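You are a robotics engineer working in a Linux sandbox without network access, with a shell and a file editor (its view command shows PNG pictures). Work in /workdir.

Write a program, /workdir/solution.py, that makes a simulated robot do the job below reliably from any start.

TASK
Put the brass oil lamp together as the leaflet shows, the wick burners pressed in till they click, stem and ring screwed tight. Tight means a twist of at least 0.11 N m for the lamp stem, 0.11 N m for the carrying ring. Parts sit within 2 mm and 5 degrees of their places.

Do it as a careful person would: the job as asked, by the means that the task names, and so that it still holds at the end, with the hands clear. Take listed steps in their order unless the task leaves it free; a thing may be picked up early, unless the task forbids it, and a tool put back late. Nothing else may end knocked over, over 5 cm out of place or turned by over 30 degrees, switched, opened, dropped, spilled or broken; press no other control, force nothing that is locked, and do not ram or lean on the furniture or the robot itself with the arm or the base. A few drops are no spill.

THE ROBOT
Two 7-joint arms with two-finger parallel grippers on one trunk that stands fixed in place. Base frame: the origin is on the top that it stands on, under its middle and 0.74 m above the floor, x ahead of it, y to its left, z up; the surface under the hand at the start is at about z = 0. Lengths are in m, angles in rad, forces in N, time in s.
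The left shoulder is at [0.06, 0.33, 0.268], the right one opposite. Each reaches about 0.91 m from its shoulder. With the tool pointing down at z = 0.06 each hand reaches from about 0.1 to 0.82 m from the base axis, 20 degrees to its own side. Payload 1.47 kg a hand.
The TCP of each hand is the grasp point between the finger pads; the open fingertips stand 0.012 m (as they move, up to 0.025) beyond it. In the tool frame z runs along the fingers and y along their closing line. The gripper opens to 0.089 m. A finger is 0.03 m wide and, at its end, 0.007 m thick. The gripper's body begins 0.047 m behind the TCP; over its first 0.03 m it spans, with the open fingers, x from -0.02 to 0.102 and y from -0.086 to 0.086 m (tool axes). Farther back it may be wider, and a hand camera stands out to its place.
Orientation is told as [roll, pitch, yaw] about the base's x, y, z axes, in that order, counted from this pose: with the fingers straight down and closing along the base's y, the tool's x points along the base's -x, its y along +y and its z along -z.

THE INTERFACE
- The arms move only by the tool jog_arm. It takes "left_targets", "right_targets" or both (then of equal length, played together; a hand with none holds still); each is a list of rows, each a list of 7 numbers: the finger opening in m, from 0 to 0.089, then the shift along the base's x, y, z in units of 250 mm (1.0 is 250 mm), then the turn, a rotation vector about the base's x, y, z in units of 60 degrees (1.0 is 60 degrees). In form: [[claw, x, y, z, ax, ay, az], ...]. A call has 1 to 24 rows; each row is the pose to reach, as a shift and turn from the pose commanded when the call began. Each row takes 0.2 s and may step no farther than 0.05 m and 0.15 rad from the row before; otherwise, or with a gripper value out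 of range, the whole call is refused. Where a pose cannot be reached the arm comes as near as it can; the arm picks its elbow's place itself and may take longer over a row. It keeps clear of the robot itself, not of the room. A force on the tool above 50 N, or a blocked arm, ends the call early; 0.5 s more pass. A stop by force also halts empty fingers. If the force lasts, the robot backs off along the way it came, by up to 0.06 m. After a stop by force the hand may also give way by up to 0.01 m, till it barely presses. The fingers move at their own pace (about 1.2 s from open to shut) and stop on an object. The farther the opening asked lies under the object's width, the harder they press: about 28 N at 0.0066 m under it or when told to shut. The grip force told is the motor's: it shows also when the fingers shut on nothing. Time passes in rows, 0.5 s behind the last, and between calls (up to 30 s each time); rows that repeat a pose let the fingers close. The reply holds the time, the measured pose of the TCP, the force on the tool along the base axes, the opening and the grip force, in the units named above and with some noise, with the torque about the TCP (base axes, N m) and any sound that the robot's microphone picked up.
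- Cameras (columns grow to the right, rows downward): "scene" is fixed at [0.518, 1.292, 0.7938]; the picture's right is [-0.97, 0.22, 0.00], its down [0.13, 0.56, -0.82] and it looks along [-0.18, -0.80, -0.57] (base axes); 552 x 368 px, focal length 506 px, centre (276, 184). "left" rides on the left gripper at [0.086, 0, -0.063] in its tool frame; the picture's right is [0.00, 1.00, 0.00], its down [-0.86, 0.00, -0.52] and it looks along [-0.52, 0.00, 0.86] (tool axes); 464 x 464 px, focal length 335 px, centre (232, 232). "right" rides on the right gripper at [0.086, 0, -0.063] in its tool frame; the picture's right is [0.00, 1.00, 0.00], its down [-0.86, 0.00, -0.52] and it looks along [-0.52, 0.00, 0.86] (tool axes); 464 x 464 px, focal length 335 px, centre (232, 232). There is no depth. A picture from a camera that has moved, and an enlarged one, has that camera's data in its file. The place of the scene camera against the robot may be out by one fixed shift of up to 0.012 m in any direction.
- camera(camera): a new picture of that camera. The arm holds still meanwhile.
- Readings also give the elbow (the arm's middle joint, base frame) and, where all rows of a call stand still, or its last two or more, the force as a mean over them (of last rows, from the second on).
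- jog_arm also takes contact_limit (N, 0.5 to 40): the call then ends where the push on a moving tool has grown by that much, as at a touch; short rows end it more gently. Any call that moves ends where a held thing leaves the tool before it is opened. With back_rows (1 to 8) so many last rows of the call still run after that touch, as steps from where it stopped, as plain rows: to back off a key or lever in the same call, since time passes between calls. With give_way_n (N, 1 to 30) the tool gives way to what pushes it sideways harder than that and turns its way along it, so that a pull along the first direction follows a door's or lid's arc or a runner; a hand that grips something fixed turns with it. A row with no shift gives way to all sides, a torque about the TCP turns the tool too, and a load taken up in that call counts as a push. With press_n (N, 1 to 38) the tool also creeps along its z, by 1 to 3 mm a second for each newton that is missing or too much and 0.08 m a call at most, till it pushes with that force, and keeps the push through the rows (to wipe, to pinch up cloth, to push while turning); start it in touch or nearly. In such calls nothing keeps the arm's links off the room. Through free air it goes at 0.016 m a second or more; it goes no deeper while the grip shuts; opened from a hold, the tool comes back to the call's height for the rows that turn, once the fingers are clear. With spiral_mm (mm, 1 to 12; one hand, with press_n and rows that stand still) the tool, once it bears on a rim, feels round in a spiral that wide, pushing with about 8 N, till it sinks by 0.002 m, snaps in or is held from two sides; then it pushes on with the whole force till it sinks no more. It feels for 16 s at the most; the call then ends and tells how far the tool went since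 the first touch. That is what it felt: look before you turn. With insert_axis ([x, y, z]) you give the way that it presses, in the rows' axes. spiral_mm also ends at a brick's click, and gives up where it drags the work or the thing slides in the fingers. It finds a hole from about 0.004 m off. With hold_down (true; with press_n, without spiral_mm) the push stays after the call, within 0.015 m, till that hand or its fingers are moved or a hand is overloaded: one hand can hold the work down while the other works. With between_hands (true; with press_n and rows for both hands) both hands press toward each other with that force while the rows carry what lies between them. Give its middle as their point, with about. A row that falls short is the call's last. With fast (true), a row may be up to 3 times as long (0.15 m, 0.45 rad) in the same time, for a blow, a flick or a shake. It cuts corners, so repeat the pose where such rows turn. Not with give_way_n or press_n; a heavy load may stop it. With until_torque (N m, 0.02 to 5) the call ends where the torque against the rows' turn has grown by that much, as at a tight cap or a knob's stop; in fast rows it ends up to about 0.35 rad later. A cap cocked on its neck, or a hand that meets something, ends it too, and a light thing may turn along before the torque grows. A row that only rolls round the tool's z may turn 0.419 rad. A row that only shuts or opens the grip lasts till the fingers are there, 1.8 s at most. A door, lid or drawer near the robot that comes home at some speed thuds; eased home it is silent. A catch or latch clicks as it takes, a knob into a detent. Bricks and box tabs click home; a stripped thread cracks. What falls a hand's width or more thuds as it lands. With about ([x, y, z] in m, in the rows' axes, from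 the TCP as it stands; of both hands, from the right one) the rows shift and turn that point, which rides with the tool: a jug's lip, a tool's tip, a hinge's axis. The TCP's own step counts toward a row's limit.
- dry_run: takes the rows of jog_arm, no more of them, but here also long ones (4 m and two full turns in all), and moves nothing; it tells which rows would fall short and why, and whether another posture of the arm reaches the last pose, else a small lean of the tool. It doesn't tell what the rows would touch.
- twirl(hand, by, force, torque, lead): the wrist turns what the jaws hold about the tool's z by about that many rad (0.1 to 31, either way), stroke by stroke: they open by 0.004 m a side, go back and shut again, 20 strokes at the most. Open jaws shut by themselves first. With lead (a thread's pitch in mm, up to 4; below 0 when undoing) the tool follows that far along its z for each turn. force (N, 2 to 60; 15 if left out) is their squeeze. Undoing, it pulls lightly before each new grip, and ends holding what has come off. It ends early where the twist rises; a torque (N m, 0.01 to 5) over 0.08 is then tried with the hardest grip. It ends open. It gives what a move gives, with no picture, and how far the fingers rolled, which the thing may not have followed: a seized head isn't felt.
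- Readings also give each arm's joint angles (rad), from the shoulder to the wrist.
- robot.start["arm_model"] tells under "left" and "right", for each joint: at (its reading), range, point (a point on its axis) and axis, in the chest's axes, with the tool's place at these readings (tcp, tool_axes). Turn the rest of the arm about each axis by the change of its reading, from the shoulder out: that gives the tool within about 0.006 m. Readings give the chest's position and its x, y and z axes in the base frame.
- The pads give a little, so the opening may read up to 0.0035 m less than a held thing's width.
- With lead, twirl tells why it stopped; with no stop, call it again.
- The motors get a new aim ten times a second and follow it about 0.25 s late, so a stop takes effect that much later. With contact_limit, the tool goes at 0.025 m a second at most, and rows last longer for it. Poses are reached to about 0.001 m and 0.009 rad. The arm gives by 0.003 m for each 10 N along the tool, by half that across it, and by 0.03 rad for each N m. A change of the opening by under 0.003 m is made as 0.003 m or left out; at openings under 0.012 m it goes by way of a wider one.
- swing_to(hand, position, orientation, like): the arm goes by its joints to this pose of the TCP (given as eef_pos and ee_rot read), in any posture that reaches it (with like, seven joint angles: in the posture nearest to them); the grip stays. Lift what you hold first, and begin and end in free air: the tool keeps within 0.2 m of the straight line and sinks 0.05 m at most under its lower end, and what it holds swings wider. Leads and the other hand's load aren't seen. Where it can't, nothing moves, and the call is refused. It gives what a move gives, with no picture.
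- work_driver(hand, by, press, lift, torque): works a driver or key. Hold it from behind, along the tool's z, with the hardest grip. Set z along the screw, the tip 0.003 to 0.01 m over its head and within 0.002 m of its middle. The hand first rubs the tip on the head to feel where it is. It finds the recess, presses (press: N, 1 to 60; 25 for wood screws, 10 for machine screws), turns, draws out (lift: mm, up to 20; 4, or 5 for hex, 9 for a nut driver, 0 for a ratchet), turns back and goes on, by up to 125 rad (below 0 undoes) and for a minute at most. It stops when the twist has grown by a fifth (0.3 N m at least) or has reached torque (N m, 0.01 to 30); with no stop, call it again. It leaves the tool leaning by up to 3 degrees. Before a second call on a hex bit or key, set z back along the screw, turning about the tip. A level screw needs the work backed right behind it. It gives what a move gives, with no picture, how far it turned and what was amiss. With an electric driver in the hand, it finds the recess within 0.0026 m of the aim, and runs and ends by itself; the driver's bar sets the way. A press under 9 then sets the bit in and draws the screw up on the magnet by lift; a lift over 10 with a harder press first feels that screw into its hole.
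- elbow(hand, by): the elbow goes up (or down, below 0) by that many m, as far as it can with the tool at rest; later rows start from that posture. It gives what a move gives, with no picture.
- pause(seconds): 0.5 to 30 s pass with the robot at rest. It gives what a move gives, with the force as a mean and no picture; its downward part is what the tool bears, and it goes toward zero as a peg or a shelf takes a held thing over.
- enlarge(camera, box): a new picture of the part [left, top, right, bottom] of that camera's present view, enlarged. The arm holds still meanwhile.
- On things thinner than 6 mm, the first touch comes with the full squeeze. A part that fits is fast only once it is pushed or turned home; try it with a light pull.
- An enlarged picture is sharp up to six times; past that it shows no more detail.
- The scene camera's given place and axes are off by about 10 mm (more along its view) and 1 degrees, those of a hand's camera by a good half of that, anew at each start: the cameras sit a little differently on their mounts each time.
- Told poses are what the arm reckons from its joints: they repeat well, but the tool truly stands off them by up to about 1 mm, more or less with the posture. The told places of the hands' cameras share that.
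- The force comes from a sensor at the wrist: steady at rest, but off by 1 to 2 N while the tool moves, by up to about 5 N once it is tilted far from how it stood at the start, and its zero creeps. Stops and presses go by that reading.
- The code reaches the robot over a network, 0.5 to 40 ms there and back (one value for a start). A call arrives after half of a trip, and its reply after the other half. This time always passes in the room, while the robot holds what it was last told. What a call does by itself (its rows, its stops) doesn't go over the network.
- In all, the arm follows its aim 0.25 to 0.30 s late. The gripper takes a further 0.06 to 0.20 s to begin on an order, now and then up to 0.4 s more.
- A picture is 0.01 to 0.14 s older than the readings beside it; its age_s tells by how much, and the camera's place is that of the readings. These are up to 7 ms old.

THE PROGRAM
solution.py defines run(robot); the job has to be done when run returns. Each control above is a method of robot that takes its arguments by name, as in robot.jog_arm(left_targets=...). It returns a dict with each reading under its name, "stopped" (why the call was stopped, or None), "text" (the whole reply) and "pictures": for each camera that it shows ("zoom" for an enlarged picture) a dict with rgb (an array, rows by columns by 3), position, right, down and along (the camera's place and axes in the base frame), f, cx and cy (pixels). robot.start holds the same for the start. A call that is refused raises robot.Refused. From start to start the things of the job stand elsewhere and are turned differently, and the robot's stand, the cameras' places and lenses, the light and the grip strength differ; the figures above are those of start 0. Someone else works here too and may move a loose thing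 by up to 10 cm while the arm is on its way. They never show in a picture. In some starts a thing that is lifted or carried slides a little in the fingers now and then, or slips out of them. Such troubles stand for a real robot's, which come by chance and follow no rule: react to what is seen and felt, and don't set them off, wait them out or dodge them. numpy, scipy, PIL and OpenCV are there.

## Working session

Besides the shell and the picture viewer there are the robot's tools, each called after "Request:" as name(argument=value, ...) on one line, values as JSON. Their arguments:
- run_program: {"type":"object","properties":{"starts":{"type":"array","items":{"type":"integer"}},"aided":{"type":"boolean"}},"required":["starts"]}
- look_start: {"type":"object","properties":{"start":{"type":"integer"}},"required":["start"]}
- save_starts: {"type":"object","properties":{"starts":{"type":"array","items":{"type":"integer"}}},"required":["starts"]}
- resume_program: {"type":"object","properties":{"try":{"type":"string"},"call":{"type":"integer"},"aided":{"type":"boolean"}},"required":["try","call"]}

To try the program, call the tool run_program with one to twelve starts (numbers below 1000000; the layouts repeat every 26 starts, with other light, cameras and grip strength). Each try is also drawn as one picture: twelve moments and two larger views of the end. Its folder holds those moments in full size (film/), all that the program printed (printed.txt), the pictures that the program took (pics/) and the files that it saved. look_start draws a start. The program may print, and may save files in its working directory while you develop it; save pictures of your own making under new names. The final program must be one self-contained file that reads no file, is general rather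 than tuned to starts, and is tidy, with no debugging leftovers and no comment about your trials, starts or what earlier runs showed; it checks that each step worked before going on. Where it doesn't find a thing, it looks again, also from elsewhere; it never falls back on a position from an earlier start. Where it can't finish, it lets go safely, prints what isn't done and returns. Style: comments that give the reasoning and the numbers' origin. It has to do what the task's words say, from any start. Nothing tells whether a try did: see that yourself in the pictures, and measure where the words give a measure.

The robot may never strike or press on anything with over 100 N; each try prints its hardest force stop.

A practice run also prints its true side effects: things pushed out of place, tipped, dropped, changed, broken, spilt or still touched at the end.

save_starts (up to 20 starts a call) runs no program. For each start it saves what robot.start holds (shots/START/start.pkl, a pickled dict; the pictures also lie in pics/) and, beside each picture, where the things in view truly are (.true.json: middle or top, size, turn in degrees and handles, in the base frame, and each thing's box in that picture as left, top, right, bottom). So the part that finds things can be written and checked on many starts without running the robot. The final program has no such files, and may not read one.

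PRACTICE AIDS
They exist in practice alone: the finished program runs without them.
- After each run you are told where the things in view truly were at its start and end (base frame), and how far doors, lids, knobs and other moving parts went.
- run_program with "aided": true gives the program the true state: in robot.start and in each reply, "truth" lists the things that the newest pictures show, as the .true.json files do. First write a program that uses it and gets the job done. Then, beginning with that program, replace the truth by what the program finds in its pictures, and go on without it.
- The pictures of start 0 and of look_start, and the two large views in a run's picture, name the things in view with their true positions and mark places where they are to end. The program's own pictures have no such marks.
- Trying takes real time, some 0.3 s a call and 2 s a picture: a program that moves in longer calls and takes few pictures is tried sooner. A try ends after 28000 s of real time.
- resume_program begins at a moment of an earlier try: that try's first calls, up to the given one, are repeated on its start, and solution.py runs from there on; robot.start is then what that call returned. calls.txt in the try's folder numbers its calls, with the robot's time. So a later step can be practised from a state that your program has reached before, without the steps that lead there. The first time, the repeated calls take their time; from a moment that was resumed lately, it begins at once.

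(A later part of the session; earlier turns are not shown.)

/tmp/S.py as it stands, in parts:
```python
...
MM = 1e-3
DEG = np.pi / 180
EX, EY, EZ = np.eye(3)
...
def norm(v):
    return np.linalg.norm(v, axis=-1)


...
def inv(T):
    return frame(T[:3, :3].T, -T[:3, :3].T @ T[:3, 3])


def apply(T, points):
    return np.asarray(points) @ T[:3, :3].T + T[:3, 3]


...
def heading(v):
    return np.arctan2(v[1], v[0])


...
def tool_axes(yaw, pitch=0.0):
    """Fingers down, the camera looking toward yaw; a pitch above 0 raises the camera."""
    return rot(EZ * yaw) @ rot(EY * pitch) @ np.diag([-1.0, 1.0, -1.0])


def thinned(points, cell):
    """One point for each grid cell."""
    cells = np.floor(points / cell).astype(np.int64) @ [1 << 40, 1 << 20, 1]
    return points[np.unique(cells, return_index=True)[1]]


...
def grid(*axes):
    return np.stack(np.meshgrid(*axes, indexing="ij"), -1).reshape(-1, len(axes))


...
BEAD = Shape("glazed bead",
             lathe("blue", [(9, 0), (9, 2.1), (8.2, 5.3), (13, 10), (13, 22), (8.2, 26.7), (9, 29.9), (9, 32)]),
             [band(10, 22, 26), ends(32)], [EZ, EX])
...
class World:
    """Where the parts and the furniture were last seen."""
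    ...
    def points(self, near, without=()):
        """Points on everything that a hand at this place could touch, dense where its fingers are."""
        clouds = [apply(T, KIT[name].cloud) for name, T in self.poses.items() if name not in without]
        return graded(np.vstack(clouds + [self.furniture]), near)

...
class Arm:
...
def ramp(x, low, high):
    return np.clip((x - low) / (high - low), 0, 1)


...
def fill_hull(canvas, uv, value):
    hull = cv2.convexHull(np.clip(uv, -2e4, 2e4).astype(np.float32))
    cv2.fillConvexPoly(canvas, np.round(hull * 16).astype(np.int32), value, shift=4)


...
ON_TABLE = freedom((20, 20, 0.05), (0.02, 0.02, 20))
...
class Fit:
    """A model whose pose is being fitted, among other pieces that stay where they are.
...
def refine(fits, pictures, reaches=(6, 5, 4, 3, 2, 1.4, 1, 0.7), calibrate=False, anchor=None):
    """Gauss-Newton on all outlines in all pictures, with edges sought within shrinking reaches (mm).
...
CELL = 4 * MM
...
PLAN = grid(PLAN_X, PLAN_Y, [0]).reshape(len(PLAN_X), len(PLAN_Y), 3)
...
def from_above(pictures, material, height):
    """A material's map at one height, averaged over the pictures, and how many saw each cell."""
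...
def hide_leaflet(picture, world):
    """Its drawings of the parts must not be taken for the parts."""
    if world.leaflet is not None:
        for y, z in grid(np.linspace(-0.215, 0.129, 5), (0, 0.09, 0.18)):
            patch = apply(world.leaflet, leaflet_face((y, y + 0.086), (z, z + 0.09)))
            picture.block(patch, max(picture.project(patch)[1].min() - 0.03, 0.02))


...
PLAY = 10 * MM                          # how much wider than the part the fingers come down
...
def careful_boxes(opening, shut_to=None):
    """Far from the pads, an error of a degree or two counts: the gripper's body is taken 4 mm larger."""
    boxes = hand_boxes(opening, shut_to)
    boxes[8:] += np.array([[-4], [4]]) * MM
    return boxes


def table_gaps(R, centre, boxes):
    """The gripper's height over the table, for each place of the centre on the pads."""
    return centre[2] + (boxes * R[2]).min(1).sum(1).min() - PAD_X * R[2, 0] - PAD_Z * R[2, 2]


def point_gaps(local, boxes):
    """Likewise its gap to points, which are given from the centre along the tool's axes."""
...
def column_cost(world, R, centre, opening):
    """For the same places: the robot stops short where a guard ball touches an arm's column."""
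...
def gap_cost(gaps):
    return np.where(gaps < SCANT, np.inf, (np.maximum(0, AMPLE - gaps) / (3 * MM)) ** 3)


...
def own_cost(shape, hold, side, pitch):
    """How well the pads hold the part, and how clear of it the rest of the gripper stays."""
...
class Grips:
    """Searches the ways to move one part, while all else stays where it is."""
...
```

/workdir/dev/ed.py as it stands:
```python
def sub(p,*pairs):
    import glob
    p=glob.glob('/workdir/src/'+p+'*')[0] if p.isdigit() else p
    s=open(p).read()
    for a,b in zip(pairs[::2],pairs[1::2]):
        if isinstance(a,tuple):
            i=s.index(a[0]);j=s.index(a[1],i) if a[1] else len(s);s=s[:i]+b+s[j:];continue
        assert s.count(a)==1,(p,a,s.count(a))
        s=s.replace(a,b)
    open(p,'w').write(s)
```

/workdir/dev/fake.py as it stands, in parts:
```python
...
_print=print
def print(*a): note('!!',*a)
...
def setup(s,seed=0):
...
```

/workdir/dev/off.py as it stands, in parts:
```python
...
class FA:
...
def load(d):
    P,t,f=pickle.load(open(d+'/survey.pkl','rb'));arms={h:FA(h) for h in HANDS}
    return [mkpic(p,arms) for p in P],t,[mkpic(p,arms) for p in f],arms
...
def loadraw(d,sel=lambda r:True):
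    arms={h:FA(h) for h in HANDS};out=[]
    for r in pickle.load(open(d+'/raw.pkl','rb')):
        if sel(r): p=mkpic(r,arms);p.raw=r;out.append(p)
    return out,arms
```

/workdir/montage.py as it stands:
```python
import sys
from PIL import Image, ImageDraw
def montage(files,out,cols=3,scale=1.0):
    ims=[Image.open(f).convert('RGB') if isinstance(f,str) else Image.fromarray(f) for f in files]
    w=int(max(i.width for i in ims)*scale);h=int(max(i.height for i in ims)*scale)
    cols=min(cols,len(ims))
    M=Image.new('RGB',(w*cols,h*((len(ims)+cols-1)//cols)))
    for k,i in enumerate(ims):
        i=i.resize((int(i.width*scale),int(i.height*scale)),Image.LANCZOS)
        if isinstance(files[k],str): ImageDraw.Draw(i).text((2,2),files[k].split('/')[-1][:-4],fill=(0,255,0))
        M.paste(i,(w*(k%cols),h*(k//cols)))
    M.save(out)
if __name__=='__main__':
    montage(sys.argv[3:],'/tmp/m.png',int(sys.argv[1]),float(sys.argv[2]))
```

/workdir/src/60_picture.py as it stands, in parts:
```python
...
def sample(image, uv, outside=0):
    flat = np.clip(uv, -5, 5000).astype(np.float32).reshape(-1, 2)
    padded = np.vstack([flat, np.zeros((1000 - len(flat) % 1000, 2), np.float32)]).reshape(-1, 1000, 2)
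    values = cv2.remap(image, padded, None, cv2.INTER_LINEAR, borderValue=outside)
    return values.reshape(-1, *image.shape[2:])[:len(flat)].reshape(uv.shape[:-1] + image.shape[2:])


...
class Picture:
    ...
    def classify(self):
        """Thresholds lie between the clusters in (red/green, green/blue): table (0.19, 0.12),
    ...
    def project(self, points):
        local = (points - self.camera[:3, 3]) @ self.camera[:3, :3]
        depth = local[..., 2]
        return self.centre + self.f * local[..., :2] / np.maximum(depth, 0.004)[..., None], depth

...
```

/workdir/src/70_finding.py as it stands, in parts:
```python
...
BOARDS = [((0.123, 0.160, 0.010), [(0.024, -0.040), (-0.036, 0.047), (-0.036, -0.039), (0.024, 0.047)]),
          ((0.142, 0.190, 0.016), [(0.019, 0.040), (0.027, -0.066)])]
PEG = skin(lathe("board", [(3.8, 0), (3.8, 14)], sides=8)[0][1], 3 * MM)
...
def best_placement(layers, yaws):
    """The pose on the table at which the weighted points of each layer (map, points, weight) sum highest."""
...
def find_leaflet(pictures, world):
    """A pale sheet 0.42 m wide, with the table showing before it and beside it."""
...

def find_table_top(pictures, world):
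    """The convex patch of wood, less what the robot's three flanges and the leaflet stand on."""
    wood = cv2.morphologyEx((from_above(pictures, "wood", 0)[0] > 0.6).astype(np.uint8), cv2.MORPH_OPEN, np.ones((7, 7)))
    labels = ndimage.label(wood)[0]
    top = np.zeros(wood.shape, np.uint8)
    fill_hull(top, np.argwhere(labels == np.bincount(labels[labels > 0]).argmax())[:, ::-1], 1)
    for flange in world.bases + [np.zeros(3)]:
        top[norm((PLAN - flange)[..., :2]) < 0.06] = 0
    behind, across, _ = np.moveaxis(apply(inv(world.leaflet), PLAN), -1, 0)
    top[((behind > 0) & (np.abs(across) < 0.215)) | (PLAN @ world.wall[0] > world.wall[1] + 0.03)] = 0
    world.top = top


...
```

View /tmp/m.png

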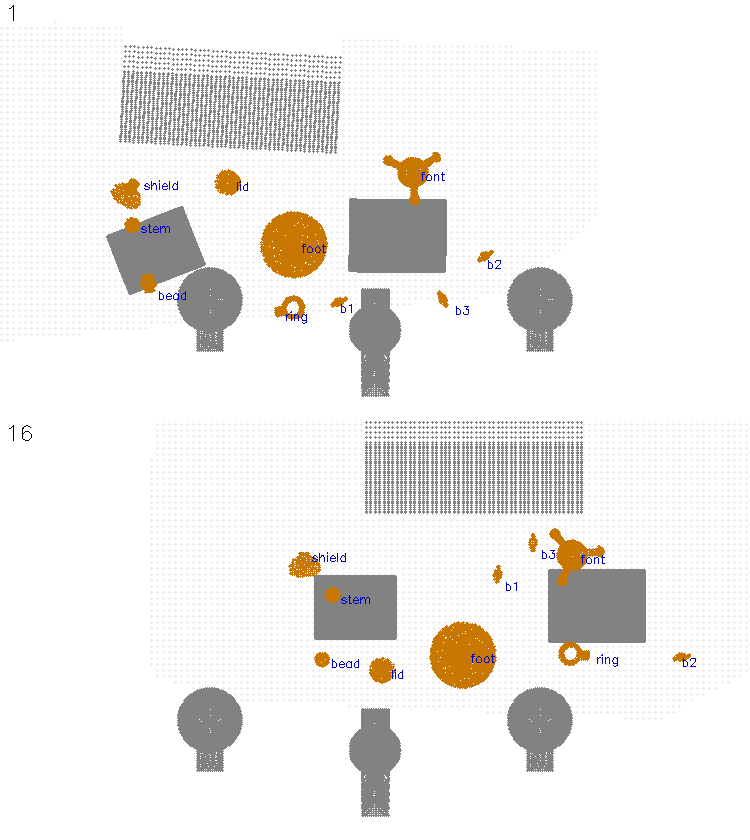

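```bash
cd /workdir && sed -n 93,121p src/70_finding.py; cat > /tmp/t.py <<'EOF'
exec(open('/workdir/dev/fake.py').read().split("if __name__")[0])
Arm.choose_parkings=lambda s:None
job=setup(1);w=job.world;T=w.poses['bead'];_print(apply(T,BEAD.middle)*1e3,[b[-1] if isinstance(b,tuple) else b for b in w.boards])
g=Grips(job.arms,w,'bead')
for hold in BEAD.holds:
  for pitch, side in grid(np.arange(-180, 180, 15), hold.sides) * DEG:
    R = hold.axes @ tool_axes(side, pitch);W=T[:3,:3]@R
    if W[2,2]>0.1 or abs(W[2,1])>.1: continue
    place=apply(T,hold.centre);boxes=careful_boxes(hold.width+PLAY,hold.width)
    tg=table_gaps(W,place,boxes);pg=point_gaps((w.points(place,['bead'])-place)@W,boxes);cc=column_cost(w,W,place,hold.width+PLAY);oc=own_cost(BEAD,hold,side,pitch)
    _print(hold.width,W[:,2],W[:,0],'own %.1f +tab %.1f +pts %.1f +col %.1f'%(oc.min(),(oc+gap_cost(tg)).min(),(oc+gap_cost(np.minimum(tg,pg))).min(),(oc+gap_cost(tg)+cc).min()))
EOF
python3 -W ignore /tmp/t.py | grep -v "tab inf"
```

```text
def find_boards(pictures, world):
    facing = heading(world.leaflet[:3, 0])
    for size, pegs in BOARDS[::-1]:
        board = from_above(pictures, "board", size[2])[0]
        brass = from_above(pictures, "brass", size[2])[0]
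        half = np.array(size[:2]) / 2
        patch = grid(*(np.arange(-h - 0.016, h + 0.016, CELL / 2) for h in half), [0])
        beyond = (np.abs(patch[:, :2]) - half).max(1)
        taken = np.zeros(board.shape, np.float32)
        for other, T in world.boards:
            taken += (np.abs(apply(inv(T), PLAN)[..., :2]) < np.array(other[:2]) / 2).all(-1)
        layers = [(board - brass - taken, patch[beyond < 0], 1), (board - brass, patch[beyond > 0], -1)]
        score, T = best_placement(layers, facing + np.arange(-90, 90, 2) * DEG)
        if score > 0.25:
            top = grid(*((-h, h) for h in half), [size[2]])
            T = refine([Fit([("board", top)], T, ON_TABLE)], pictures, (6, 4, 3)).pose
            world.boards.append((size, T))
            surface = grid(*(np.linspace(-h, h, int(h / 0.00075)) for h in half), [size[2]])
            posts = [thinned(PEG, 2 * MM) + (x, y, size[2]) for x, y in pegs]
            world.furniture = np.vstack([world.furniture, apply(T, np.vstack([surface] + posts))])
            if T[:3, 0] @ world.leaflet[:3, 0] > np.cos(15 * DEG):      # the boards lie square to the wall
                world.wall = (T[:3, 0], apply(world.leaflet, 0.21 * EX) @ T[:3, 0])


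def support_height(world, point):
    return max([size[2] for size, T in world.boards
                if (np.abs(apply(inv(T), point)[:2]) < np.array(size[:2]) / 2).all()] + [0.0])


[ 92.83 453.21  13.78] [array([[ 1.  ,  0.01,  0.  ,  0.19],
       [-0.01,  1.  ,  0.  , -0.05],
       [-0.  , -0.  ,  1.  , -0.  ],
       [ 0.  ,  0.  ,  0.  ,  1.  ]]), array([[ 0.93, -0.37,  0.  ,  0.16],
       [ 0.37,  0.93,  0.  ,  0.44],
       [-0.  ,  0.  ,  1.  , -0.  ],
       [ 0.  ,  0.  ,  0.  ,  1.  ]])]
0.026000000000000002 [ 0.5   0.08 -0.86] [-0.85 -0.14 -0.51] own 0.6 +tab 0.7 +pts inf +col inf
0.026000000000000002 [ 0.26  0.04 -0.96] [-0.95 -0.15 -0.27] own 0.6 +tab 0.7 +pts inf +col inf
0.026000000000000002 [ 0.01  0.   -1.  ] [-0.99 -0.16 -0.01] own 0.6 +tab 0.6 +pts inf +col inf
0.026000000000000002 [-0.25 -0.04 -0.97] [-0.96 -0.15  0.25] own 0.6 +tab 0.7 +pts 5.5 +col 1.7
0.026000000000000002 [-0.49 -0.08 -0.87] [-0.86 -0.14  0.49] own 0.6 +tab 0.7 +pts inf +col 1.3
0.026000000000000002 [-0.69 -0.11 -0.71] [-0.7  -0.11  0.7 ] own 0.6 +tab 0.7 +pts inf +col 0.8
0.026000000000000002 [-0.85 -0.14 -0.51] [-0.5  -0.08  0.86] own 0.6 +tab 0.7 +pts inf +col 0.7
0.026000000000000002 [-0.49 -0.08 -0.87] [ 0.86  0.14 -0.49] own 0.6 +tab 0.7 +pts inf +col 1.3
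0.026000000000000002 [-0.25 -0.04 -0.97] [ 0.96  0.15 -0.25] own 0.6 +tab 0.7 +pts inf +col 1.7
0.026000000000000002 [ 0.01  0.   -1.  ] [0.99 0.16 0.01] own 0.6 +tab 0.6 +pts inf +col inf
0.026000000000000002 [ 0.26  0.04 -0.96] [0.95 0.15 0.27] own 0.6 +tab 0.7 +pts inf +col inf
0.026000000000000002 [ 0.5   0.08 -0.86] [0.85 0.14 0.51] own 0.6 +tab 0.7 +pts inf +col inf
0.026000000000000002 [ 0.7   0.11 -0.7 ] [0.69 0.11 0.71] own 0.6 +tab 0.7 +pts inf +col inf
0.026000000000000002 [ 0.86  0.14 -0.49] [0.49 0.08 0.87] own 0.6 +tab 0.7 +pts inf +col inf
0.032 [-0.07  0.49 -0.87] [ 0.14 -0.85 -0.5 ] own 1.8 +tab 1.8 +pts inf +col inf
0.032 [-0.03  0.26 -0.97] [ 0.16 -0.95 -0.26] own 1.8 +tab 1.8 +pts inf +col inf
0.032 [ 0.01  0.   -1.  ] [ 0.16 -0.99  0.  ] own 1.8 +tab 1.8 +pts inf +col inf
0.032 [ 0.05 -0.25 -0.97] [ 0.15 -0.95  0.26] own 1.8 +tab 1.8 +pts inf +col 7.0
0.032 [ 0.09 -0.49 -0.87] [ 0.13 -0.86  0.5 ] own 1.8 +tab 1.8 +pts inf +col 1.8
0.032 [ 0.12 -0.7  -0.71] [ 0.11 -0.7   0.71] own 1.8 +tab 1.9 +pts inf +col 1.9
0.032 [ 0.14 -0.85 -0.5 ] [ 0.07 -0.49  0.87] own 1.8 +tab 1.8 +pts inf +col 1.8
0.032 [ 0.09 -0.49 -0.87] [-0.13  0.86 -0.5 ] own 1.8 +tab 1.8 +pts inf +col 1.8
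0.032 [ 0.05 -0.25 -0.97] [-0.15  0.95 -0.26] own 1.8 +tab 1.8 +pts inf +col 1.8
0.032 [ 0.01  0.   -1.  ] [-0.16  0.99 -0.  ] own 1.8 +tab 1.8 +pts inf +col 1.8
0.032 [-0.03  0.26 -0.97] [-0.16  0.95  0.26] own 1.8 +tab 1.8 +pts inf +col inf
0.032 [-0.07  0.49 -0.87] [-0.14  0.85  0.5 ] own 1.8 +tab 1.8 +pts inf +col inf
0.032 [-0.11  0.7  -0.71] [-0.12  0.7   0.71] own 1.8 +tab 1.9 +pts inf +col inf
0.032 [-0.13  0.86 -0.5 ] [-0.09  0.49  0.87] own 1.8 +tab 1.8 +pts inf +col inf
```

```bash
cd /workdir && sed -n 1,59p src/70_finding.py; cat dev/off.py | head -30; python3 - <<'EOF'
import pickle,numpy as np
L=pickle.load(open('/workdir/dev/layouts.pkl','rb'))
for s in sorted(L):
    lf=np.degrees(np.arctan2(L[s]['leaflet'][1,0],L[s]['leaflet'][0,0]))
    print(s,round(lf),[(round(sz[0]*1e3),round(np.degrees(np.arctan2(T[1,0],T[0,0])))) for sz,T in L[s]['boards']],end=' | ')
EOF
```

```text
# ---------------------------------------------------------------- finding things on the table

CELL = 4 * MM
PLAN_X, PLAN_Y = np.arange(-0.25, 0.95, CELL), np.arange(-0.85, 0.9, CELL)     # all that the arms reach
PLAN = grid(PLAN_X, PLAN_Y, [0]).reshape(len(PLAN_X), len(PLAN_Y), 3)

# Shares of a model's outline that lie on edges: a plain match, and the least that is believed.
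SURE, CREDIBLE = 0.8, 0.7
FEW = 45        # outline points; a whole outline has some 200

# The two peg boards: size, and pegs from the middle with x toward the wall.
BOARDS = [((0.123, 0.160, 0.010), [(0.024, -0.040), (-0.036, 0.047), (-0.036, -0.039), (0.024, 0.047)]),
          ((0.142, 0.190, 0.016), [(0.019, 0.040), (0.027, -0.066)])]
PEG = skin(lathe("board", [(3.8, 0), (3.8, 14)], sides=8)[0][1], 3 * MM)


def balance_colours(pictures, arm):
    """Sets the camera's gains so that the table before the robot has its usual colour."""
    own = [p for p in pictures if p.arm is arm]
    table = grid(np.arange(0.1, 0.45, 0.01), np.arange(-0.3, 0.5, 0.01), [0])
    seen = [sample(p.rgb, p.project(table)[0])[p.sees(table) & (unit(p.told[:3, 3] - table)[:, 2] > 0.8)] for p in own]
    red, yellow = np.median(chroma(np.vstack(seen)), axis=1)
    arm.white = np.exp(np.clip([0.185 - red, 0, yellow - 0.115], -0.2, 0.2)).astype(np.float32)
    for picture in own:
        picture.classify()


def from_above(pictures, material, height):
    """A material's map at one height, averaged over the pictures, and how many saw each cell."""
    total, count = np.zeros((2,) + PLAN.shape[:2], np.float32)
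    for picture in pictures:
        uv, depth = picture.project(PLAN + height * EZ)
        steep = picture.told[2, 3] - height > 0.35 * depth
        seen = steep & (depth > 0.03) & (sample(picture.cover, np.round(uv)) > depth)
        total += seen * sample(picture.maps[material], uv) / 255
        count += seen
    return total / np.maximum(count, 1), count


def on_plan(image, points):
    return sample(image, (points[..., 1::-1] - PLAN[0, 0, 1::-1]) / CELL)


def best_placement(layers, yaws):
    """The pose on the table at which the weighted points of each layer (map, points, weight) sum highest."""
    best = (-np.inf, None)
    half = int(max(norm(points).max() for _, points, _ in layers) / CELL) + 2
    for yaw in yaws:
        score = 0
        for image, points, weight in layers:
            kernel = np.zeros((2 * half + 1,) * 2, np.float32)
            cells = np.round(points @ rot(EZ * yaw).T / CELL).astype(int) + half
            np.add.at(kernel, (cells[:, 0], cells[:, 1]), weight / len(points))
            score = score + cv2.filter2D(image, -1, kernel, borderType=cv2.BORDER_CONSTANT)
        if score.max() > best[0]:
            best = (score.max(), frame(rot(EZ * yaw), PLAN.reshape(-1, 3)[score.argmax()]))
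    return best


import glob,pickle,sys,time,types
sys.path.insert(0,'/workdir')
from montage import montage
exec(''.join(open(f).read() for f in sorted(glob.glob('/workdir/src/*.py'))))
np.set_printoptions(precision=2,suppress=True,linewidth=200)
class FA:
    def __init__(s,h): s.hand=h;s.mount=np.zeros(6);s.white=np.ones(3,np.float32);s.other=types.SimpleNamespace(body=lambda:s._b[len(POST)+len(ARM_BALLS):],pose=frame(p=(0,0,5)),width=0.05)
    def body(s): return s._b[len(POST):]
def mkpic(p,arms):
    a=arms[p['hand']];a.pose=p['tool'];a.width=p['opening'];a._b=p['robot_balls'];T=p['told']
    if 'opose' in p: a.other.pose=p['opose'];a.other.width=p['owidth'];a.mount=p['mount'];a.white=p['white']
    r=Picture(dict(rgb=p['rgb'],f=p['f'],cx=p['centre'][0]+.5,cy=p['centre'][1]+.5,right=T[:3,0],down=T[:3,1],along=T[:3,2],position=T[:3,3]),a)
    if 'opose' not in p:
        for b in a._b[len(POST)+2*len(ARM_BALLS):]: r.block(b[:3]+0.9*b[3]*unit(grid(*[(-1,-.3,.3,1)]*3)))
    return r
def load(d):
    P,t,f=pickle.load(open(d+'/survey.pkl','rb'));arms={h:FA(h) for h in HANDS}
    return [mkpic(p,arms) for p in P],t,[mkpic(p,arms) for p in f],arms
def overlay(p,pieces,T,size=300,pad=1.25):
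    pts,n,c=p.outline(pieces,T)
    uv=p.project(apply(T,np.vstack([x for _,x in pieces])))[0].clip(0,464);m=(uv.max(0)+uv.min(0))/2;s=size/max((uv.max(0)-uv.min(0)).max()*pad,10)
    im=cv2.warpAffine(p.rgb,np.array([[s,0,size/2-m[0]*s],[0,s,size/2-m[1]*s]]),(size,size),flags=cv2.INTER_CUBIC).clip(0,255).astype('u1')
    for u in (p.project(pts)[0]-m)*s+size/2: cv2.circle(im,tuple(np.round(u*16).astype(int)),10,(0,255,0),-1,cv2.LINE_AA,4)
    return im
def loadraw(d,sel=lambda r:True):
    arms={h:FA(h) for h in HANDS};out=[]
    for r in pickle.load(open(d+'/raw.pkl','rb')):
        if sel(r): p=mkpic(r,arms);p.raw=r;out.append(p)
    return out,arms
0 -39 [(142, -45), (123, -45)] | 1 -3 [(142, 0), (123, 22)] | 2 0 [(142, 0), (123, 0)] | 3 -45 [(142, -45), (123, -45)] | 4 -48 [(142, 8), (123, -135)] | 5 -3 [(142, 0), (123, 0)] | 6 -45 [(142, -45), (123, -45)] | 7 3 [(142, 0), (123, 0)] | 8 3 [(142, 0), (123, 0)] | 9 0 [(142, 0), (123, 0)] | 10 0 [(142, 0), (123, 0)] | 11 -51 [(142, -45), (123, -45)] | 12 -45 [(142, -45), (123, 45)] | 13 0 [(142, 0), (123, 6)] | 14 -45 [(142, -45), (123, -45)] | 15 -9 [(142, 0), (123, 0)] | 16 0 [(142, 0), (123, 0)] | 17 -45 [(142, -45), (123, -135)] | 18 -36 [(142, -45), (123, -45)] | 19 -48 [(142, -45), (123, -45)] | 20 0 [(142, 0), (123, 0)] | 21 3 [(142, 0), (123, 0)] | 22 -48 [(142, -45), (123, -45)] | 23 -3 [(142, -65), (123, 0)] | 24 -45 [(142, -45), (123, -45)] | 25 -45 [(142, -45), (123, -45)] | 
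```

```bash
cd /workdir && sed -n 25,102p src/60_picture.py; cat dev/mklayouts.py; cat > /tmp/b.py <<'EOF'
exec(open('/workdir/dev/off.py').read())
LAY=pickle.load(open('/workdir/dev/layouts.pkl','rb'))
W=World([np.array([.06,.33,0]),np.array([.06,-.33,0])]);FA.world=W
ims=[]
for s in map(int,sys.argv[1:]):
    d=sorted(glob.glob(f'/workdir/runs/02[4-7]_start{s}'))[-1]
    n=[0]
    def sel(r): n[0]+=1;return n[0]<=20
    P,arms=loadraw(d,sel)
    for a,c in zip(arms.values(),LAY[s]['cams']): a.mount,a.white=c
    W.leaflet=LAY[s]['leaflet']
    for p in P: p.classify();hide_leaflet(p,W)
    b,c=from_above(P,'board',0.012)
    tot=np.zeros(b.shape+(3,));cnt=np.zeros(b.shape)
    for p in P:
        uv,depth=p.project(PLAN+.012*EZ);seen=(p.told[2,3]>.35*depth)&(depth>.03)&(sample(p.cover,np.round(uv))>depth)
        tot+=seen[...,None]*sample(p.rgb,uv);cnt+=seen
    rgb=(tot/np.maximum(cnt,1)[...,None]*1.5).clip(0,255).astype('u1');m=np.dstack([b*255,b*255,(c==0)*150+b*100]).astype('u1')
    for sz,T in LAY[s]['boards']:
        C=apply(T,np.array([(1,1,0),(1,-1,0),(-1,-1,0),(-1,1,0)])*sz/2);cv2.polylines(m,[((C[:,1::-1]-PLAN[0,0,1::-1])/CELL).astype('i4')],True,(255,0,0))
    ims.append(np.hstack([x[45:210,70:400][::-1,::-1] for x in(rgb,m)]))
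cv2.imwrite('/tmp/m.png',cv2.resize(np.vstack(ims)[...,::-1],None,fx=1.4,fy=1.4))
EOF
python3 -W ignore /tmp/b.py 1 4 12 13 17 23
```

```text
class Picture:
    """One picture of a hand camera, with a map of how much each pixel looks like each material."""

    def __init__(self, data, arm):
        self.rgb = cv2.GaussianBlur(np.asarray(data["rgb"], np.float32), (0, 0), 0.7)
        self.f, self.centre = data["f"], np.array([data["cx"], data["cy"]]) - 0.5
        self.told = frame(rot(rotvec(np.c_[data["right"], data["down"], data["along"]])), data["position"])
        self.arm, self._mount, self._camera = arm, None, None
        self.cover = np.full(self.rgb.shape[:2], 9, np.float32)     # depth of what blocks the view
        for ball in np.vstack([POST] + [a.body()[:len(ARM_BALLS)] for a in (arm, arm.other)]):
            self.block(ball[:3] + 0.9 * ball[3] * unit(grid(*[(-1, -0.3, 0.3, 1)] * 3)))
        for _, corners in arm.world.stand:
            self.block(corners)
        self.block_boxes(arm.pose, hand_boxes(arm.width)[:8])
        self.block_boxes(arm.other.pose, hand_boxes(arm.other.width))
        self.classify()

    def classify(self):
        """Thresholds lie between the clusters in (red/green, green/blue): table (0.19, 0.12),
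        boards (0.33, 0.27), brass (0.25, above 0.5), copper (above 0.5, alike), bead (below 0)."""
        rgb = self.rgb * self.arm.white
        red, yellow = chroma(rgb)
        wood = (red > 0.11) & (red < 0.45) & (yellow < red + 0.02) & (self.cover > 5)
        shade = np.median(rgb[..., 1][wood]) + 5 if wood.mean() > 0.02 else 85
        r, g, b = np.moveaxis(rgb / min(shade, 100), -1, 0)
        brass = ramp(yellow - red, 0.08, 0.26) * ramp(yellow, 0.3, 0.48)
        copper = np.maximum(ramp(red, 0.44, 0.56), ramp(r - g, 0.55, 0.8)) * (1 - brass)
        # Polished copper mirrors the lamps.  Unlike white paint, such a glaring patch has a warm rim.
        glare = ramp(r, 2.1, 2.45)
        patches = ndimage.label(cv2.dilate(glare, np.ones((5, 5))) > 0)[0]
        rim = np.bincount(patches.ravel(), ((g < 2.3) * (np.maximum(copper, brass) - 0.08)).ravel())
        glare *= rim[patches] > 0
        pale = ramp(b, 1.1, 1.5) * ramp(-red, -0.15, -0.09) * ramp(red, -0.12, -0.05)
        self.maps = {"brass": brass, "copper": np.maximum(copper, glare * (1 - brass)), "dull copper": copper,
                     "pale": pale, "steel": pale, "blue": ramp(-red - yellow, 0.05, 0.4),
                     "board": ramp(yellow, 0.15, 0.24) * ramp(red, 0.2, 0.27) * ramp(g, 0.75, 0.95),
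                     "wood": ramp(red, 0.08, 0.14) * ramp(red - yellow, -0.06, 0)}
        self.maps = {name: np.uint8(255 * m) for name, m in self.maps.items()}

    @property
    def camera(self):
        if self._mount is not self.arm.mount:
            self._mount = self.arm.mount
            self._camera = self.told @ frame(rot(self._mount[3:]), self._mount[:3])
        return self._camera

    def project(self, points):
        local = (points - self.camera[:3, 3]) @ self.camera[:3, :3]
        depth = local[..., 2]
        return self.centre + self.f * local[..., :2] / np.maximum(depth, 0.004)[..., None], depth

    def block(self, corners, depth=None):
        """Notes a convex body that hides what lies behind it."""
        uv, depths = self.project(corners)
        if depths.max() > 0.02:
            mask = np.zeros(self.cover.shape, np.uint8)
            fill_hull(mask, uv[depths > 0.004], 1)
            np.minimum(self.cover, depth or depths.mean(), out=self.cover, where=mask > 0)

    def block_boxes(self, tool, boxes):
        """Fingers are close to what they hold, so their depth is worked out for each pixel."""
        view = inv(tool) @ self.camera
        for box in boxes:
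            uv, depths = self.project(apply(tool, box_corners(box)))
            if depths.min() > 0.004:
                mask = np.zeros(self.cover.shape, np.uint8)
                fill_hull(mask, uv, 1)
                v, u = np.nonzero(mask)
                rays = np.c_[(np.c_[u, v] - self.centre) / self.f, np.ones(len(u))] @ view[:3, :3].T
                self.cover[v, u] = np.minimum(self.cover[v, u], box_entry(box, view[:3, 3], rays))

    def sees(self, points):
        uv, depth = self.project(points)
        return (depth > 0.03) & (sample(self.cover, np.round(uv)) > depth)

    def shows(self, material, points):
        return sample(self.maps[material], self.project(points)[0]) / 255

# collects surveyed worlds of all layouts into dev/layouts.pkl
import glob,pickle,sys
exec(''.join(open(f).read() for f in sorted(glob.glob('/workdir/src/*.py'))))
L={}
for d in sorted(glob.glob('runs/02[3567]_start*')):
    fs=sorted(glob.glob(d+'/state_*.pkl'),key=lambda f:int(f.split('_')[-1][:-4]))
    if not fs: continue
    s=int(d.split('start')[1])%26;st=pickle.load(open(fs[0],'rb'));w=st['world']
    start=dict(st['start']);start['pictures']={k:dict(v,rgb=np.zeros((len(v['rgb']),1))) for k,v in start['pictures'].items()}
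    sw=pickle.load(open(d+'/swings.pkl','rb'))[2] if glob.glob(d+'/swings.pkl') else None
    q=[np.array(st['readings'][h+'_joint angles']) for h in HANDS] if 'readings' in st else None
    L[s]=dict(start=start,cams=[(a['mount'],a['white']) for a in st['arms']],q=q,poses=w['poses'],leaflet=w['leaflet'],boards=w['boards'],top=w['top'],wall=w['wall'],furniture=w['furniture'])
def lying(sh,c,yaw,rest=0):
    R=rot(EZ*yaw*DEG)@rot(least_turn(sh.rests[rest],EZ));return frame(R,np.r_[np.array(c)-(R@sh.middle)[:2],-(sh.corners@R[2]).min()])
L[7]['poses']['lid']=frame(p=(0.089,0.498,0))
T=lying(RING,(0.198,-0.081),0);T=turned(T,EZ*(-25*DEG-heading(T[:3,2])),apply(T,RING.middle));T=turned(T,np.cross(T[:3,2],EZ)*19*DEG,apply(T,RING.middle));L[7]['poses']['ring']=shifted(T,EZ*(0.015-apply(T,RING.middle)[2]))
T=lying(BURNER,(0.072,0.247),0);L[12]['poses']['burner 3']=turned(T,EZ*(-heading(T[:3,2])),apply(T,BURNER.middle))
for s in sorted(L): print(s,[n for n in KIT if n not in L[s]['poses']] or '',end=' ')
pickle.dump(L,open('dev/layouts.pkl','wb'))
```

View /tmp/m.png

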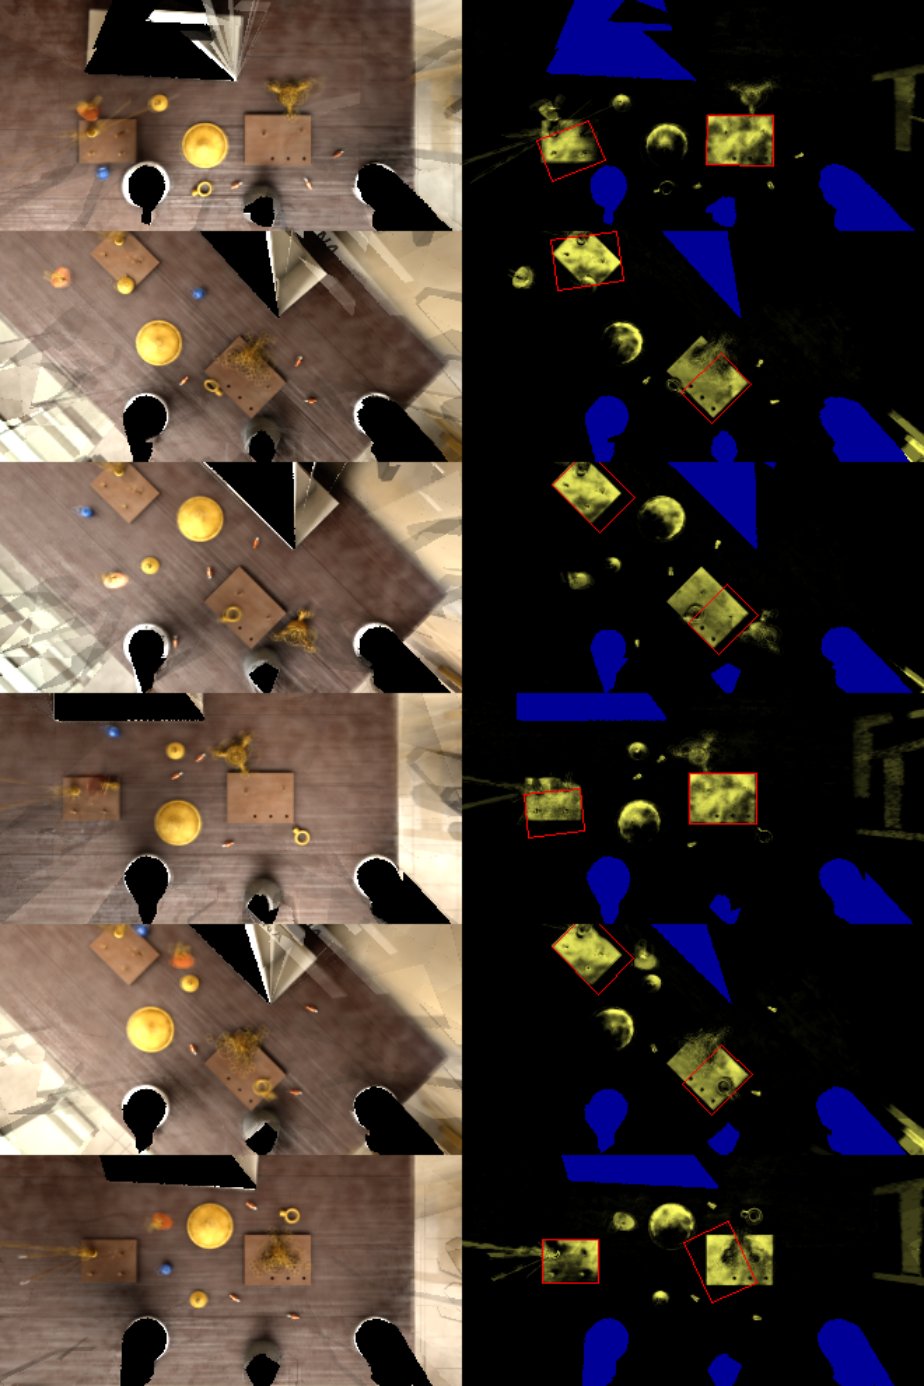

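```bash
cd /workdir && sed -n 60,92p src/70_finding.py; sed -n 122,134p src/70_finding.py; cat > /tmp/e.py <<'EOF'
exec(open('dev/ed.py').read())
sub('70',('def find_boards','def support_height'),'''def on_board(size, T, points):
    return (np.abs(apply(inv(T), points)[..., :2]) < np.array(size[:2]) / 2).all(-1)


def find_boards(pictures, world):
    """Each cell speaks for or against a board, unless a part hides it.  As the small board fits into
    the large one, they are placed in either order.  They lie along the wall, as the leaflet roughly does."""
    board, seen = from_above(pictures, "board", 0.013)
    metal = sum(from_above(pictures, colour, 0.013)[0] for colour in ("brass", "dull copper"))
    evidence = (2 * ramp(board, 0.05, 0.35) * world.top - 1) * (seen > 0) * (1 - ramp(metal, 0.1, 0.4))
    yaws, placements = heading(world.leaflet[:3, 0]) + np.arange(-24, 25, 2) * DEG, []
    for order in (BOARDS, BOARDS[::-1]):
        left, found = np.float32(evidence), []
        for size, pegs in order:
            surface = grid(*(np.linspace(-s / 2, s / 2, int(s / 0.0015)) for s in size[:2]), [size[2]])
            score, T = best_placement([(left, surface, 1)], yaws)
            left[on_board(size, T, PLAN)] = -1
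            found += [(score * len(surface), T, size, pegs, surface)] * int(score > 0.25)
        placements.append(found)
    for _, T, size, pegs, surface in max(placements, key=lambda found: sum(f[0] for f in found)):
        top = grid(*((-s / 2, s / 2) for s in size[:2]), [size[2]])
        T = refine([Fit([("board", top)], T, ON_TABLE)], pictures, (6, 4, 3)).pose
        world.boards.append((size, T))
        posts = [thinned(PEG, 2 * MM) + (x, y, size[2]) for x, y in pegs]
        world.furniture = np.vstack([world.furniture, apply(T, np.vstack([surface] + posts))])
        world.wall = (T[:3, 0], apply(world.leaflet, 0.21 * EX) @ T[:3, 0])


''',('    return max([size[2] for size','def find_table_top'),'''    return max([size[2] for size, T in world.boards if on_board(size, T, point)] + [0.0])


''')
EOF
python3 /tmp/e.py; cat > dev/boards.py <<'EOF'
exec(open('/workdir/dev/off.py').read())
LAY=pickle.load(open('/workdir/dev/layouts.pkl','rb'));out={}
for s in map(int,sys.argv[1:]):
    W=World([np.array([.06,.33,0]),np.array([.06,-.33,0])]);FA.world=W
    d=[d for d in sorted(glob.glob(f'/workdir/runs/02[3567]_start{s}')) if glob.glob(d+'/state_*')][-1]
    if not glob.glob(d+'/raw.pkl'): print(s,'no raw');continue
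    n=[0]
    def sel(r): n[0]+=1;return n[0]<=20
    P,arms=loadraw(d,sel)
    for a,c in zip(arms.values(),LAY[s]['cams']): a.mount,a.white=c
    for p in P: p.classify()
    find_leaflet(P,W)
    for p in P: hide_leaflet(p,W)
    find_table_top(P,W);find_boards(P,W);out[s]=dict(boards=W.boards,furniture=W.furniture,wall=W.wall,leaflet=W.leaflet)
    B=sorted(W.boards,key=lambda b:-b[0][0])
    print(s,[round(heading(T[:3,0])/DEG,1) for sz,T in B],(inv(B[0][1])@B[-1][1])[:2,3]*1e3,'leaflet',(inv(B[0][1])@W.leaflet)[:2,3]*1e3,flush=True)
pickle.dump(out,open(f'/tmp/boards{sys.argv[1]}.pkl','wb'))
EOF
export OMP_NUM_THREADS=1 OPENBLAS_NUM_THREADS=1; python3 -W ignore dev/boards.py $(seq 0 12) > /tmp/b1.txt 2>&1 & python3 -W ignore dev/boards.py $(seq 13 25) >/tmp/b2.txt 2>&1; wait; cat /tmp/b1.txt /tmp/b2.txt
```

```text
def leaflet_face(across, heights):
    """Points on the A3 leaflet, which leans back by 27 degrees from the middle of its lower edge."""
    points = grid([0], across, heights)
    return points + 0.51 * points[:, 2:] * EX


def find_leaflet(pictures, world):
    """A pale sheet 0.42 m wide, with the table showing before it and beside it."""
    layers = []
    for height in (0.012, 0.08):
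        pale, wood = (from_above(pictures, material, height)[0] for material in ("pale", "wood"))
        face = leaflet_face(np.linspace(-0.2, 0.2, 60), [height])
        layers += [(pale - wood, face, 1), (wood - pale, leaflet_face([-0.235, -0.22, 0.22, 0.235], [height]), 0.6)]
        if height < 0.05:
            layers.append((wood - pale, face - 0.02 * EX, 1))
    score, T = best_placement(layers, np.arange(0, 360, 3) * DEG)
    if score < 2:
        raise Trouble("the leaflet was not found")
    world.leaflet = T
    across = np.linspace(-0.215, 0.215, 50)
    stand = grid(np.linspace(0, 0.19, 20), across, [0.003])
    world.furniture = np.vstack([world.stand_points, apply(T, leaflet_face(across, np.linspace(0, 0.27, 36))), apply(T, stand)])
    world.wall = (T[:3, 0], apply(T, 0.2 * EX) @ T[:3, 0])


def hide_leaflet(picture, world):
    """Its drawings of the parts must not be taken for the parts."""
    if world.leaflet is not None:
        for y, z in grid(np.linspace(-0.215, 0.129, 5), (0, 0.09, 0.18)):
            patch = apply(world.leaflet, leaflet_face((y, y + 0.086), (z, z + 0.09)))
            picture.block(patch, max(picture.project(patch)[1].min() - 0.03, 0.02))


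def find_table_top(pictures, world):
    """The convex patch of wood, less what the robot's three flanges and the leaflet stand on."""
    wood = cv2.morphologyEx((from_above(pictures, "wood", 0)[0] > 0.6).astype(np.uint8), cv2.MORPH_OPEN, np.ones((7, 7)))
    labels = ndimage.label(wood)[0]
    top = np.zeros(wood.shape, np.uint8)
    fill_hull(top, np.argwhere(labels == np.bincount(labels[labels > 0]).argmax())[:, ::-1], 1)
    for flange in world.bases + [np.zeros(3)]:
        top[norm((PLAN - flange)[..., :2]) < 0.06] = 0
    behind, across, _ = np.moveaxis(apply(inv(world.leaflet), PLAN), -1, 0)
    top[((behind > 0) & (np.abs(across) < 0.215)) | (PLAN @ world.wall[0] > world.wall[1] + 0.03)] = 0
    world.top = top


0 [np.float64(-44.9), np.float64(-45.0)] [ -13.35 -481.11] leaflet [ 181.05 -186.39]
1 [np.float64(-0.2)] [0. 0.] leaflet [167.57 313.18]
2 [np.float64(0.0)] [0. 0.] leaflet [218.94 157.92]
3 [np.float64(-45.1)] [0. 0.] leaflet [185.23 336.02]
4 [np.float64(-50.1), np.float64(-45.6)] [  39.11 -509.5 ] leaflet [ 219.62 -211.95]
5 [np.float64(0.1)] [0. 0.] leaflet [158.79 127.6 ]
6 [np.float64(-46.0), np.float64(-44.9)] [  -4.06 -516.19] leaflet [ 225.41 -225.93]
7 [np.float64(0.7)] [0. 0.] leaflet [181.99 283.72]
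8 [np.float64(-0.0), np.float64(0.0)] [  22.5  -481.62] leaflet [ 218.69 -234.94]
9 [np.float64(0.0)] [0. 0.] leaflet [200.31 191.95]
10 [np.float64(-0.2), np.float64(0.4)] [  19.75 -480.86] leaflet [ 215.19 -187.15]
11 [np.float64(-45.0), np.float64(-45.0)] [   5.82 -481.83] leaflet [ 202.11 -155.32]
12 [np.float64(-46.0), np.float64(-44.9)] [  15.25 -484.51] leaflet [ 210.15 -259.95]
13 [np.float64(0.0)] [0. 0.] leaflet [207.63 358.05]
14 [np.float64(-45.0), np.float64(-44.9)] [   5.53 -479.92] leaflet [ 230.31 -209.83]
15 [np.float64(-0.2)] [0. 0.] leaflet [202.94 227.6 ]
16 [np.float64(-0.1), np.float64(11.6)] [  -8.58 -493.18] leaflet [ 183.34 -249.77]
17 [np.float64(-44.9), np.float64(-44.9)] [ -3.76 484.7 ] leaflet [176.86 287.6 ]
18 [np.float64(-44.9), np.float64(-44.9)] [  -5.33 -478.72] leaflet [ 201.75 -147.37]
19 [np.float64(-26.3), np.float64(-44.9)] [-138.1 -476.7] leaflet [ 158.49 -256.49]
20 [np.float64(-0.0), np.float64(-0.1)] [   5.03 -483.3 ] leaflet [ 199.51 -201.43]
21 [np.float64(2.6)] [0. 0.] leaflet [189.76 262.86]
22 [np.float64(-45.0), np.float64(-45.0)] [   6.41 -481.28] leaflet [ 217.57 -322.11]
23 [np.float64(0.1)] [0. 0.] leaflet [224.8  251.19]
24 [np.float64(-44.0), np.float64(-45.0)] [  -5.91 -456.33] leaflet [ 213.22 -285.93]
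25 [np.float64(-53.0), np.float64(-45.0)] [  79.49 -474.77] leaflet [ 264.59 -235.66]
```

```bash
cd /workdir && cat > /tmp/b.py <<'EOF'
exec(open('/workdir/dev/off.py').read())
LAY=pickle.load(open('/workdir/dev/layouts.pkl','rb'));ims=[]
for s in map(int,sys.argv[1:]):
    W=World([np.array([.06,.33,0]),np.array([.06,-.33,0])]);FA.world=W
    d=[d for d in sorted(glob.glob(f'/workdir/runs/02[3567]_start{s}')) if glob.glob(d+'/state_*')][-1]
    n=[0]
    def sel(r): n[0]+=1;return n[0]<=20
    P,arms=loadraw(d,sel)
    for a,c in zip(arms.values(),LAY[s]['cams']): a.mount,a.white=c
    for p in P: p.classify()
    find_leaflet(P,W)
    for p in P: hide_leaflet(p,W)
    find_table_top(P,W)
    b=[from_above(P,m,0.013)[0] for m in('board','brass','dull copper')]
    ims.append(np.hstack([x[45:230,70:400][::-1,::-1]*255 for x in(np.dstack([b[0]]*3),np.dstack([W.top*.5,b[1],b[2]]))]).astype('u1'))
cv2.imwrite('/tmp/m.png',np.vstack(ims))
EOF
python3 -W ignore /tmp/b.py 0 2 19
```

```text
(no output)
```

View /tmp/m.png

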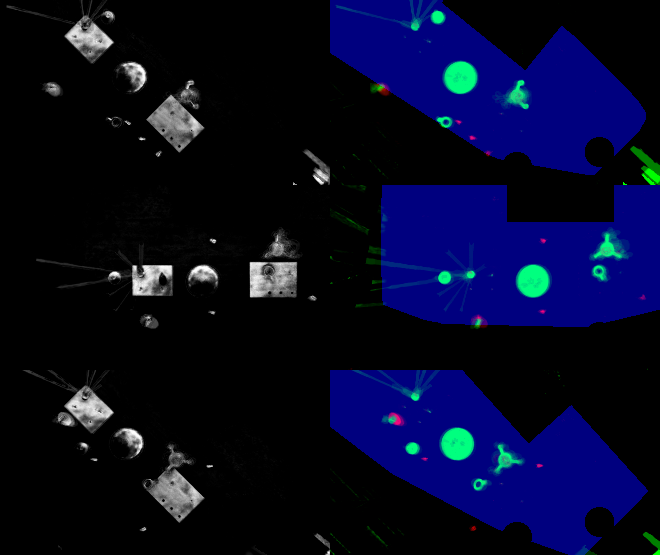

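```bash
cd /workdir && sed -n '/^def coloured_spots/,/^def best_fit/p' src/70_finding.py; cat > /tmp/e.py <<'EOF'
exec(open('dev/ed.py').read())
sub('70','np.float32(evidence), []','evidence.astype(np.float32), []',
'''    fill_hull(top, np.argwhere(labels == np.bincount(labels[labels > 0]).argmax())[:, ::-1], 1)
    for flange in world.bases + [np.zeros(3)]:
        top[norm((PLAN - flange)[..., :2]) < 0.06] = 0
''','''    flanges = np.min([norm(PLAN - middle) for middle in world.bases + [0]], 0) < 0.06
    fill_hull(top, np.argwhere(flanges | (labels == np.bincount(labels[labels > 0]).argmax()))[:, ::-1], 1)
    top[flanges] = 0
''')
sub('/workdir/dev/boards.py','[round(heading(T[:3,0])/DEG,1) for sz,T in B]','np.array([heading(T[:3,0])/DEG for sz,T in B])')
EOF
python3 /tmp/e.py; export OMP_NUM_THREADS=1 OPENBLAS_NUM_THREADS=1; python3 -W ignore dev/boards.py $(seq 0 12) > /tmp/b1.txt 2>&1 & python3 -W ignore dev/boards.py $(seq 13 25) >/tmp/b2.txt 2>&1; wait; cat /tmp/b1.txt /tmp/b2.txt
```

```text
def coloured_spots(pictures, shape, top):
    """Places on the table where the pictures agree on the part's main colour, strongest first."""
    colour = "dull copper" if shape is BURNER else "blue" if shape is BEAD else "brass"
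    strength = 0
    for height in (0.007,) if shape is BURNER else (0.008, 0.02, 0.033):
        share, count = from_above(pictures, colour, height)
        strength = np.maximum(strength, cv2.GaussianBlur(share * count / (count + 0.5), (0, 0), 1.2) * top)
    peaks = (strength == ndimage.maximum_filter(strength, 9)) & (strength > 0.12)
    spots = []
    for spot in PLAN[peaks][np.argsort(-strength[peaks])]:
        if all(norm(spot - s) > max(0.02, 0.5 * min(shape.reach, 0.07)) for s in spots):
            spots.append(spot)
    return spots


def telling_views(pictures, point, count):
    """The sharpest pictures of a point, from differing directions."""
    round_it = point + grid(*[(-0.025, 0, 0.025)] * 2, [0])
    merit = {p: p.sees(round_it).mean() ** 3 * p.f / norm(p.told[:3, 3] - point) for p in pictures if p.sees(point)}
    chosen = []
    while merit and len(chosen) < count:
        chosen.append(max(merit, key=merit.get))
        ray = unit(chosen[-1].told[:3, 3] - point)
        merit = {p: m * min(1, 0.3 + 1.5 * norm(unit(p.told[:3, 3] - point) - ray))
                 for p, m in merit.items() if p is not chosen[-1]}
    return chosen


def likely_poses(name, pictures, world):
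    """(score, pose) at each spot of the part's colour that no other part explains, best first."""
    shape, others = KIT[name], world.pieces([name])
    known = np.vstack([apply(T, KIT[n].sparse) for n, T in world.poses.items() if n != name] + [9 * EX])
    spots = [s for s in coloured_spots(pictures, shape, world.top) if norm(known[:, :2] - s[:2]).min() > 0.004]
    guesses = []
    for spot in spots[:30 if shape is FOOT else 16]:
        views = telling_views(pictures, spot + 0.015 * EZ, 3)
        if views:
            guesses += match(shape, views, spot, min(0.8 * shape.reach, 0.045), others, shape.rests)[:3]
    return sorted(guesses, key=lambda g: -g[0])


def best_fit(shape, poses, pictures, others):
0 [-45.02 -44.85] [ -5.09 484.22] leaflet [185.05 308.15]
1 [-0.13  0.32] [ -4.75 499.96] leaflet [176.89 327.8 ]
2 [ 0.06 -0.01] [ -3.29 483.99] leaflet [228.81 170.58]
3 [-45.09 -44.9 ] [ -4.1 484.2] leaflet [174.29 349.15]
4 [-44.96 -44.73] [ -3.51 484.16] leaflet [197.76 263.37]
5 [-0.01 -0.05] [ -2.7  484.96] leaflet [148.22 142.79]
6 [-44.96 -44.84] [ -3.68 484.24] leaflet [225.8  268.21]
7 [ 0.1  -0.02] [ -2.38 484.09] leaflet [169.7  270.25]
8 [0.   0.11] [ -3.11 484.15] leaflet [205.5  259.07]
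9 [ 0.03 -0.06] [ -3.36 484.31] leaflet [210.56 207.26]
10 [0.1  0.02] [ -3.1  483.91] leaflet [205.37 306.48]
11 [-45.   -44.87] [ -4.17 483.96] leaflet [205.81 340.19]
12 [-44.98 -44.84] [ -5.21 484.71] leaflet [207.63 234.41]
13 [ 0.01 -0.03] [ -3.46 483.3 ] leaflet [217.91 373.82]
14 [-44.92 -44.79] [ -3.85 483.79] leaflet [234.88 283.59]
15 [0.01 0.22] [ -3.18 483.79] leaflet [193.16 212.01]
16 [-0.04  0.03] [ -3.51 484.59] leaflet [189.69 246.78]
17 [-44.94 -44.87] [ -3.76 484.7 ] leaflet [176.86 287.6 ]
18 [-44.97 -44.75] [ -4.55 484.12] leaflet [206.33 345.32]
19 [-45.05 -44.85] [ -4.9  484.24] leaflet [219.33 291.5 ]
20 [-0.    0.16] [ -4.24 484.47] leaflet [204.69 294.5 ]
21 [-0.05  0.03] [ -3.79 484.49] leaflet [182.83 285.65]
22 [-45.   -44.83] [ -3.92 484.07] leaflet [220.54 173.17]
23 [0.08] [0. 0.] leaflet [214.17 266.32]
24 [-45.   -44.78] [ -4.16 483.94] leaflet [205.33 187.34]
25 [-45.03 -44.9 ] [ -4.11 484.47] leaflet [225.8  225.02]
```

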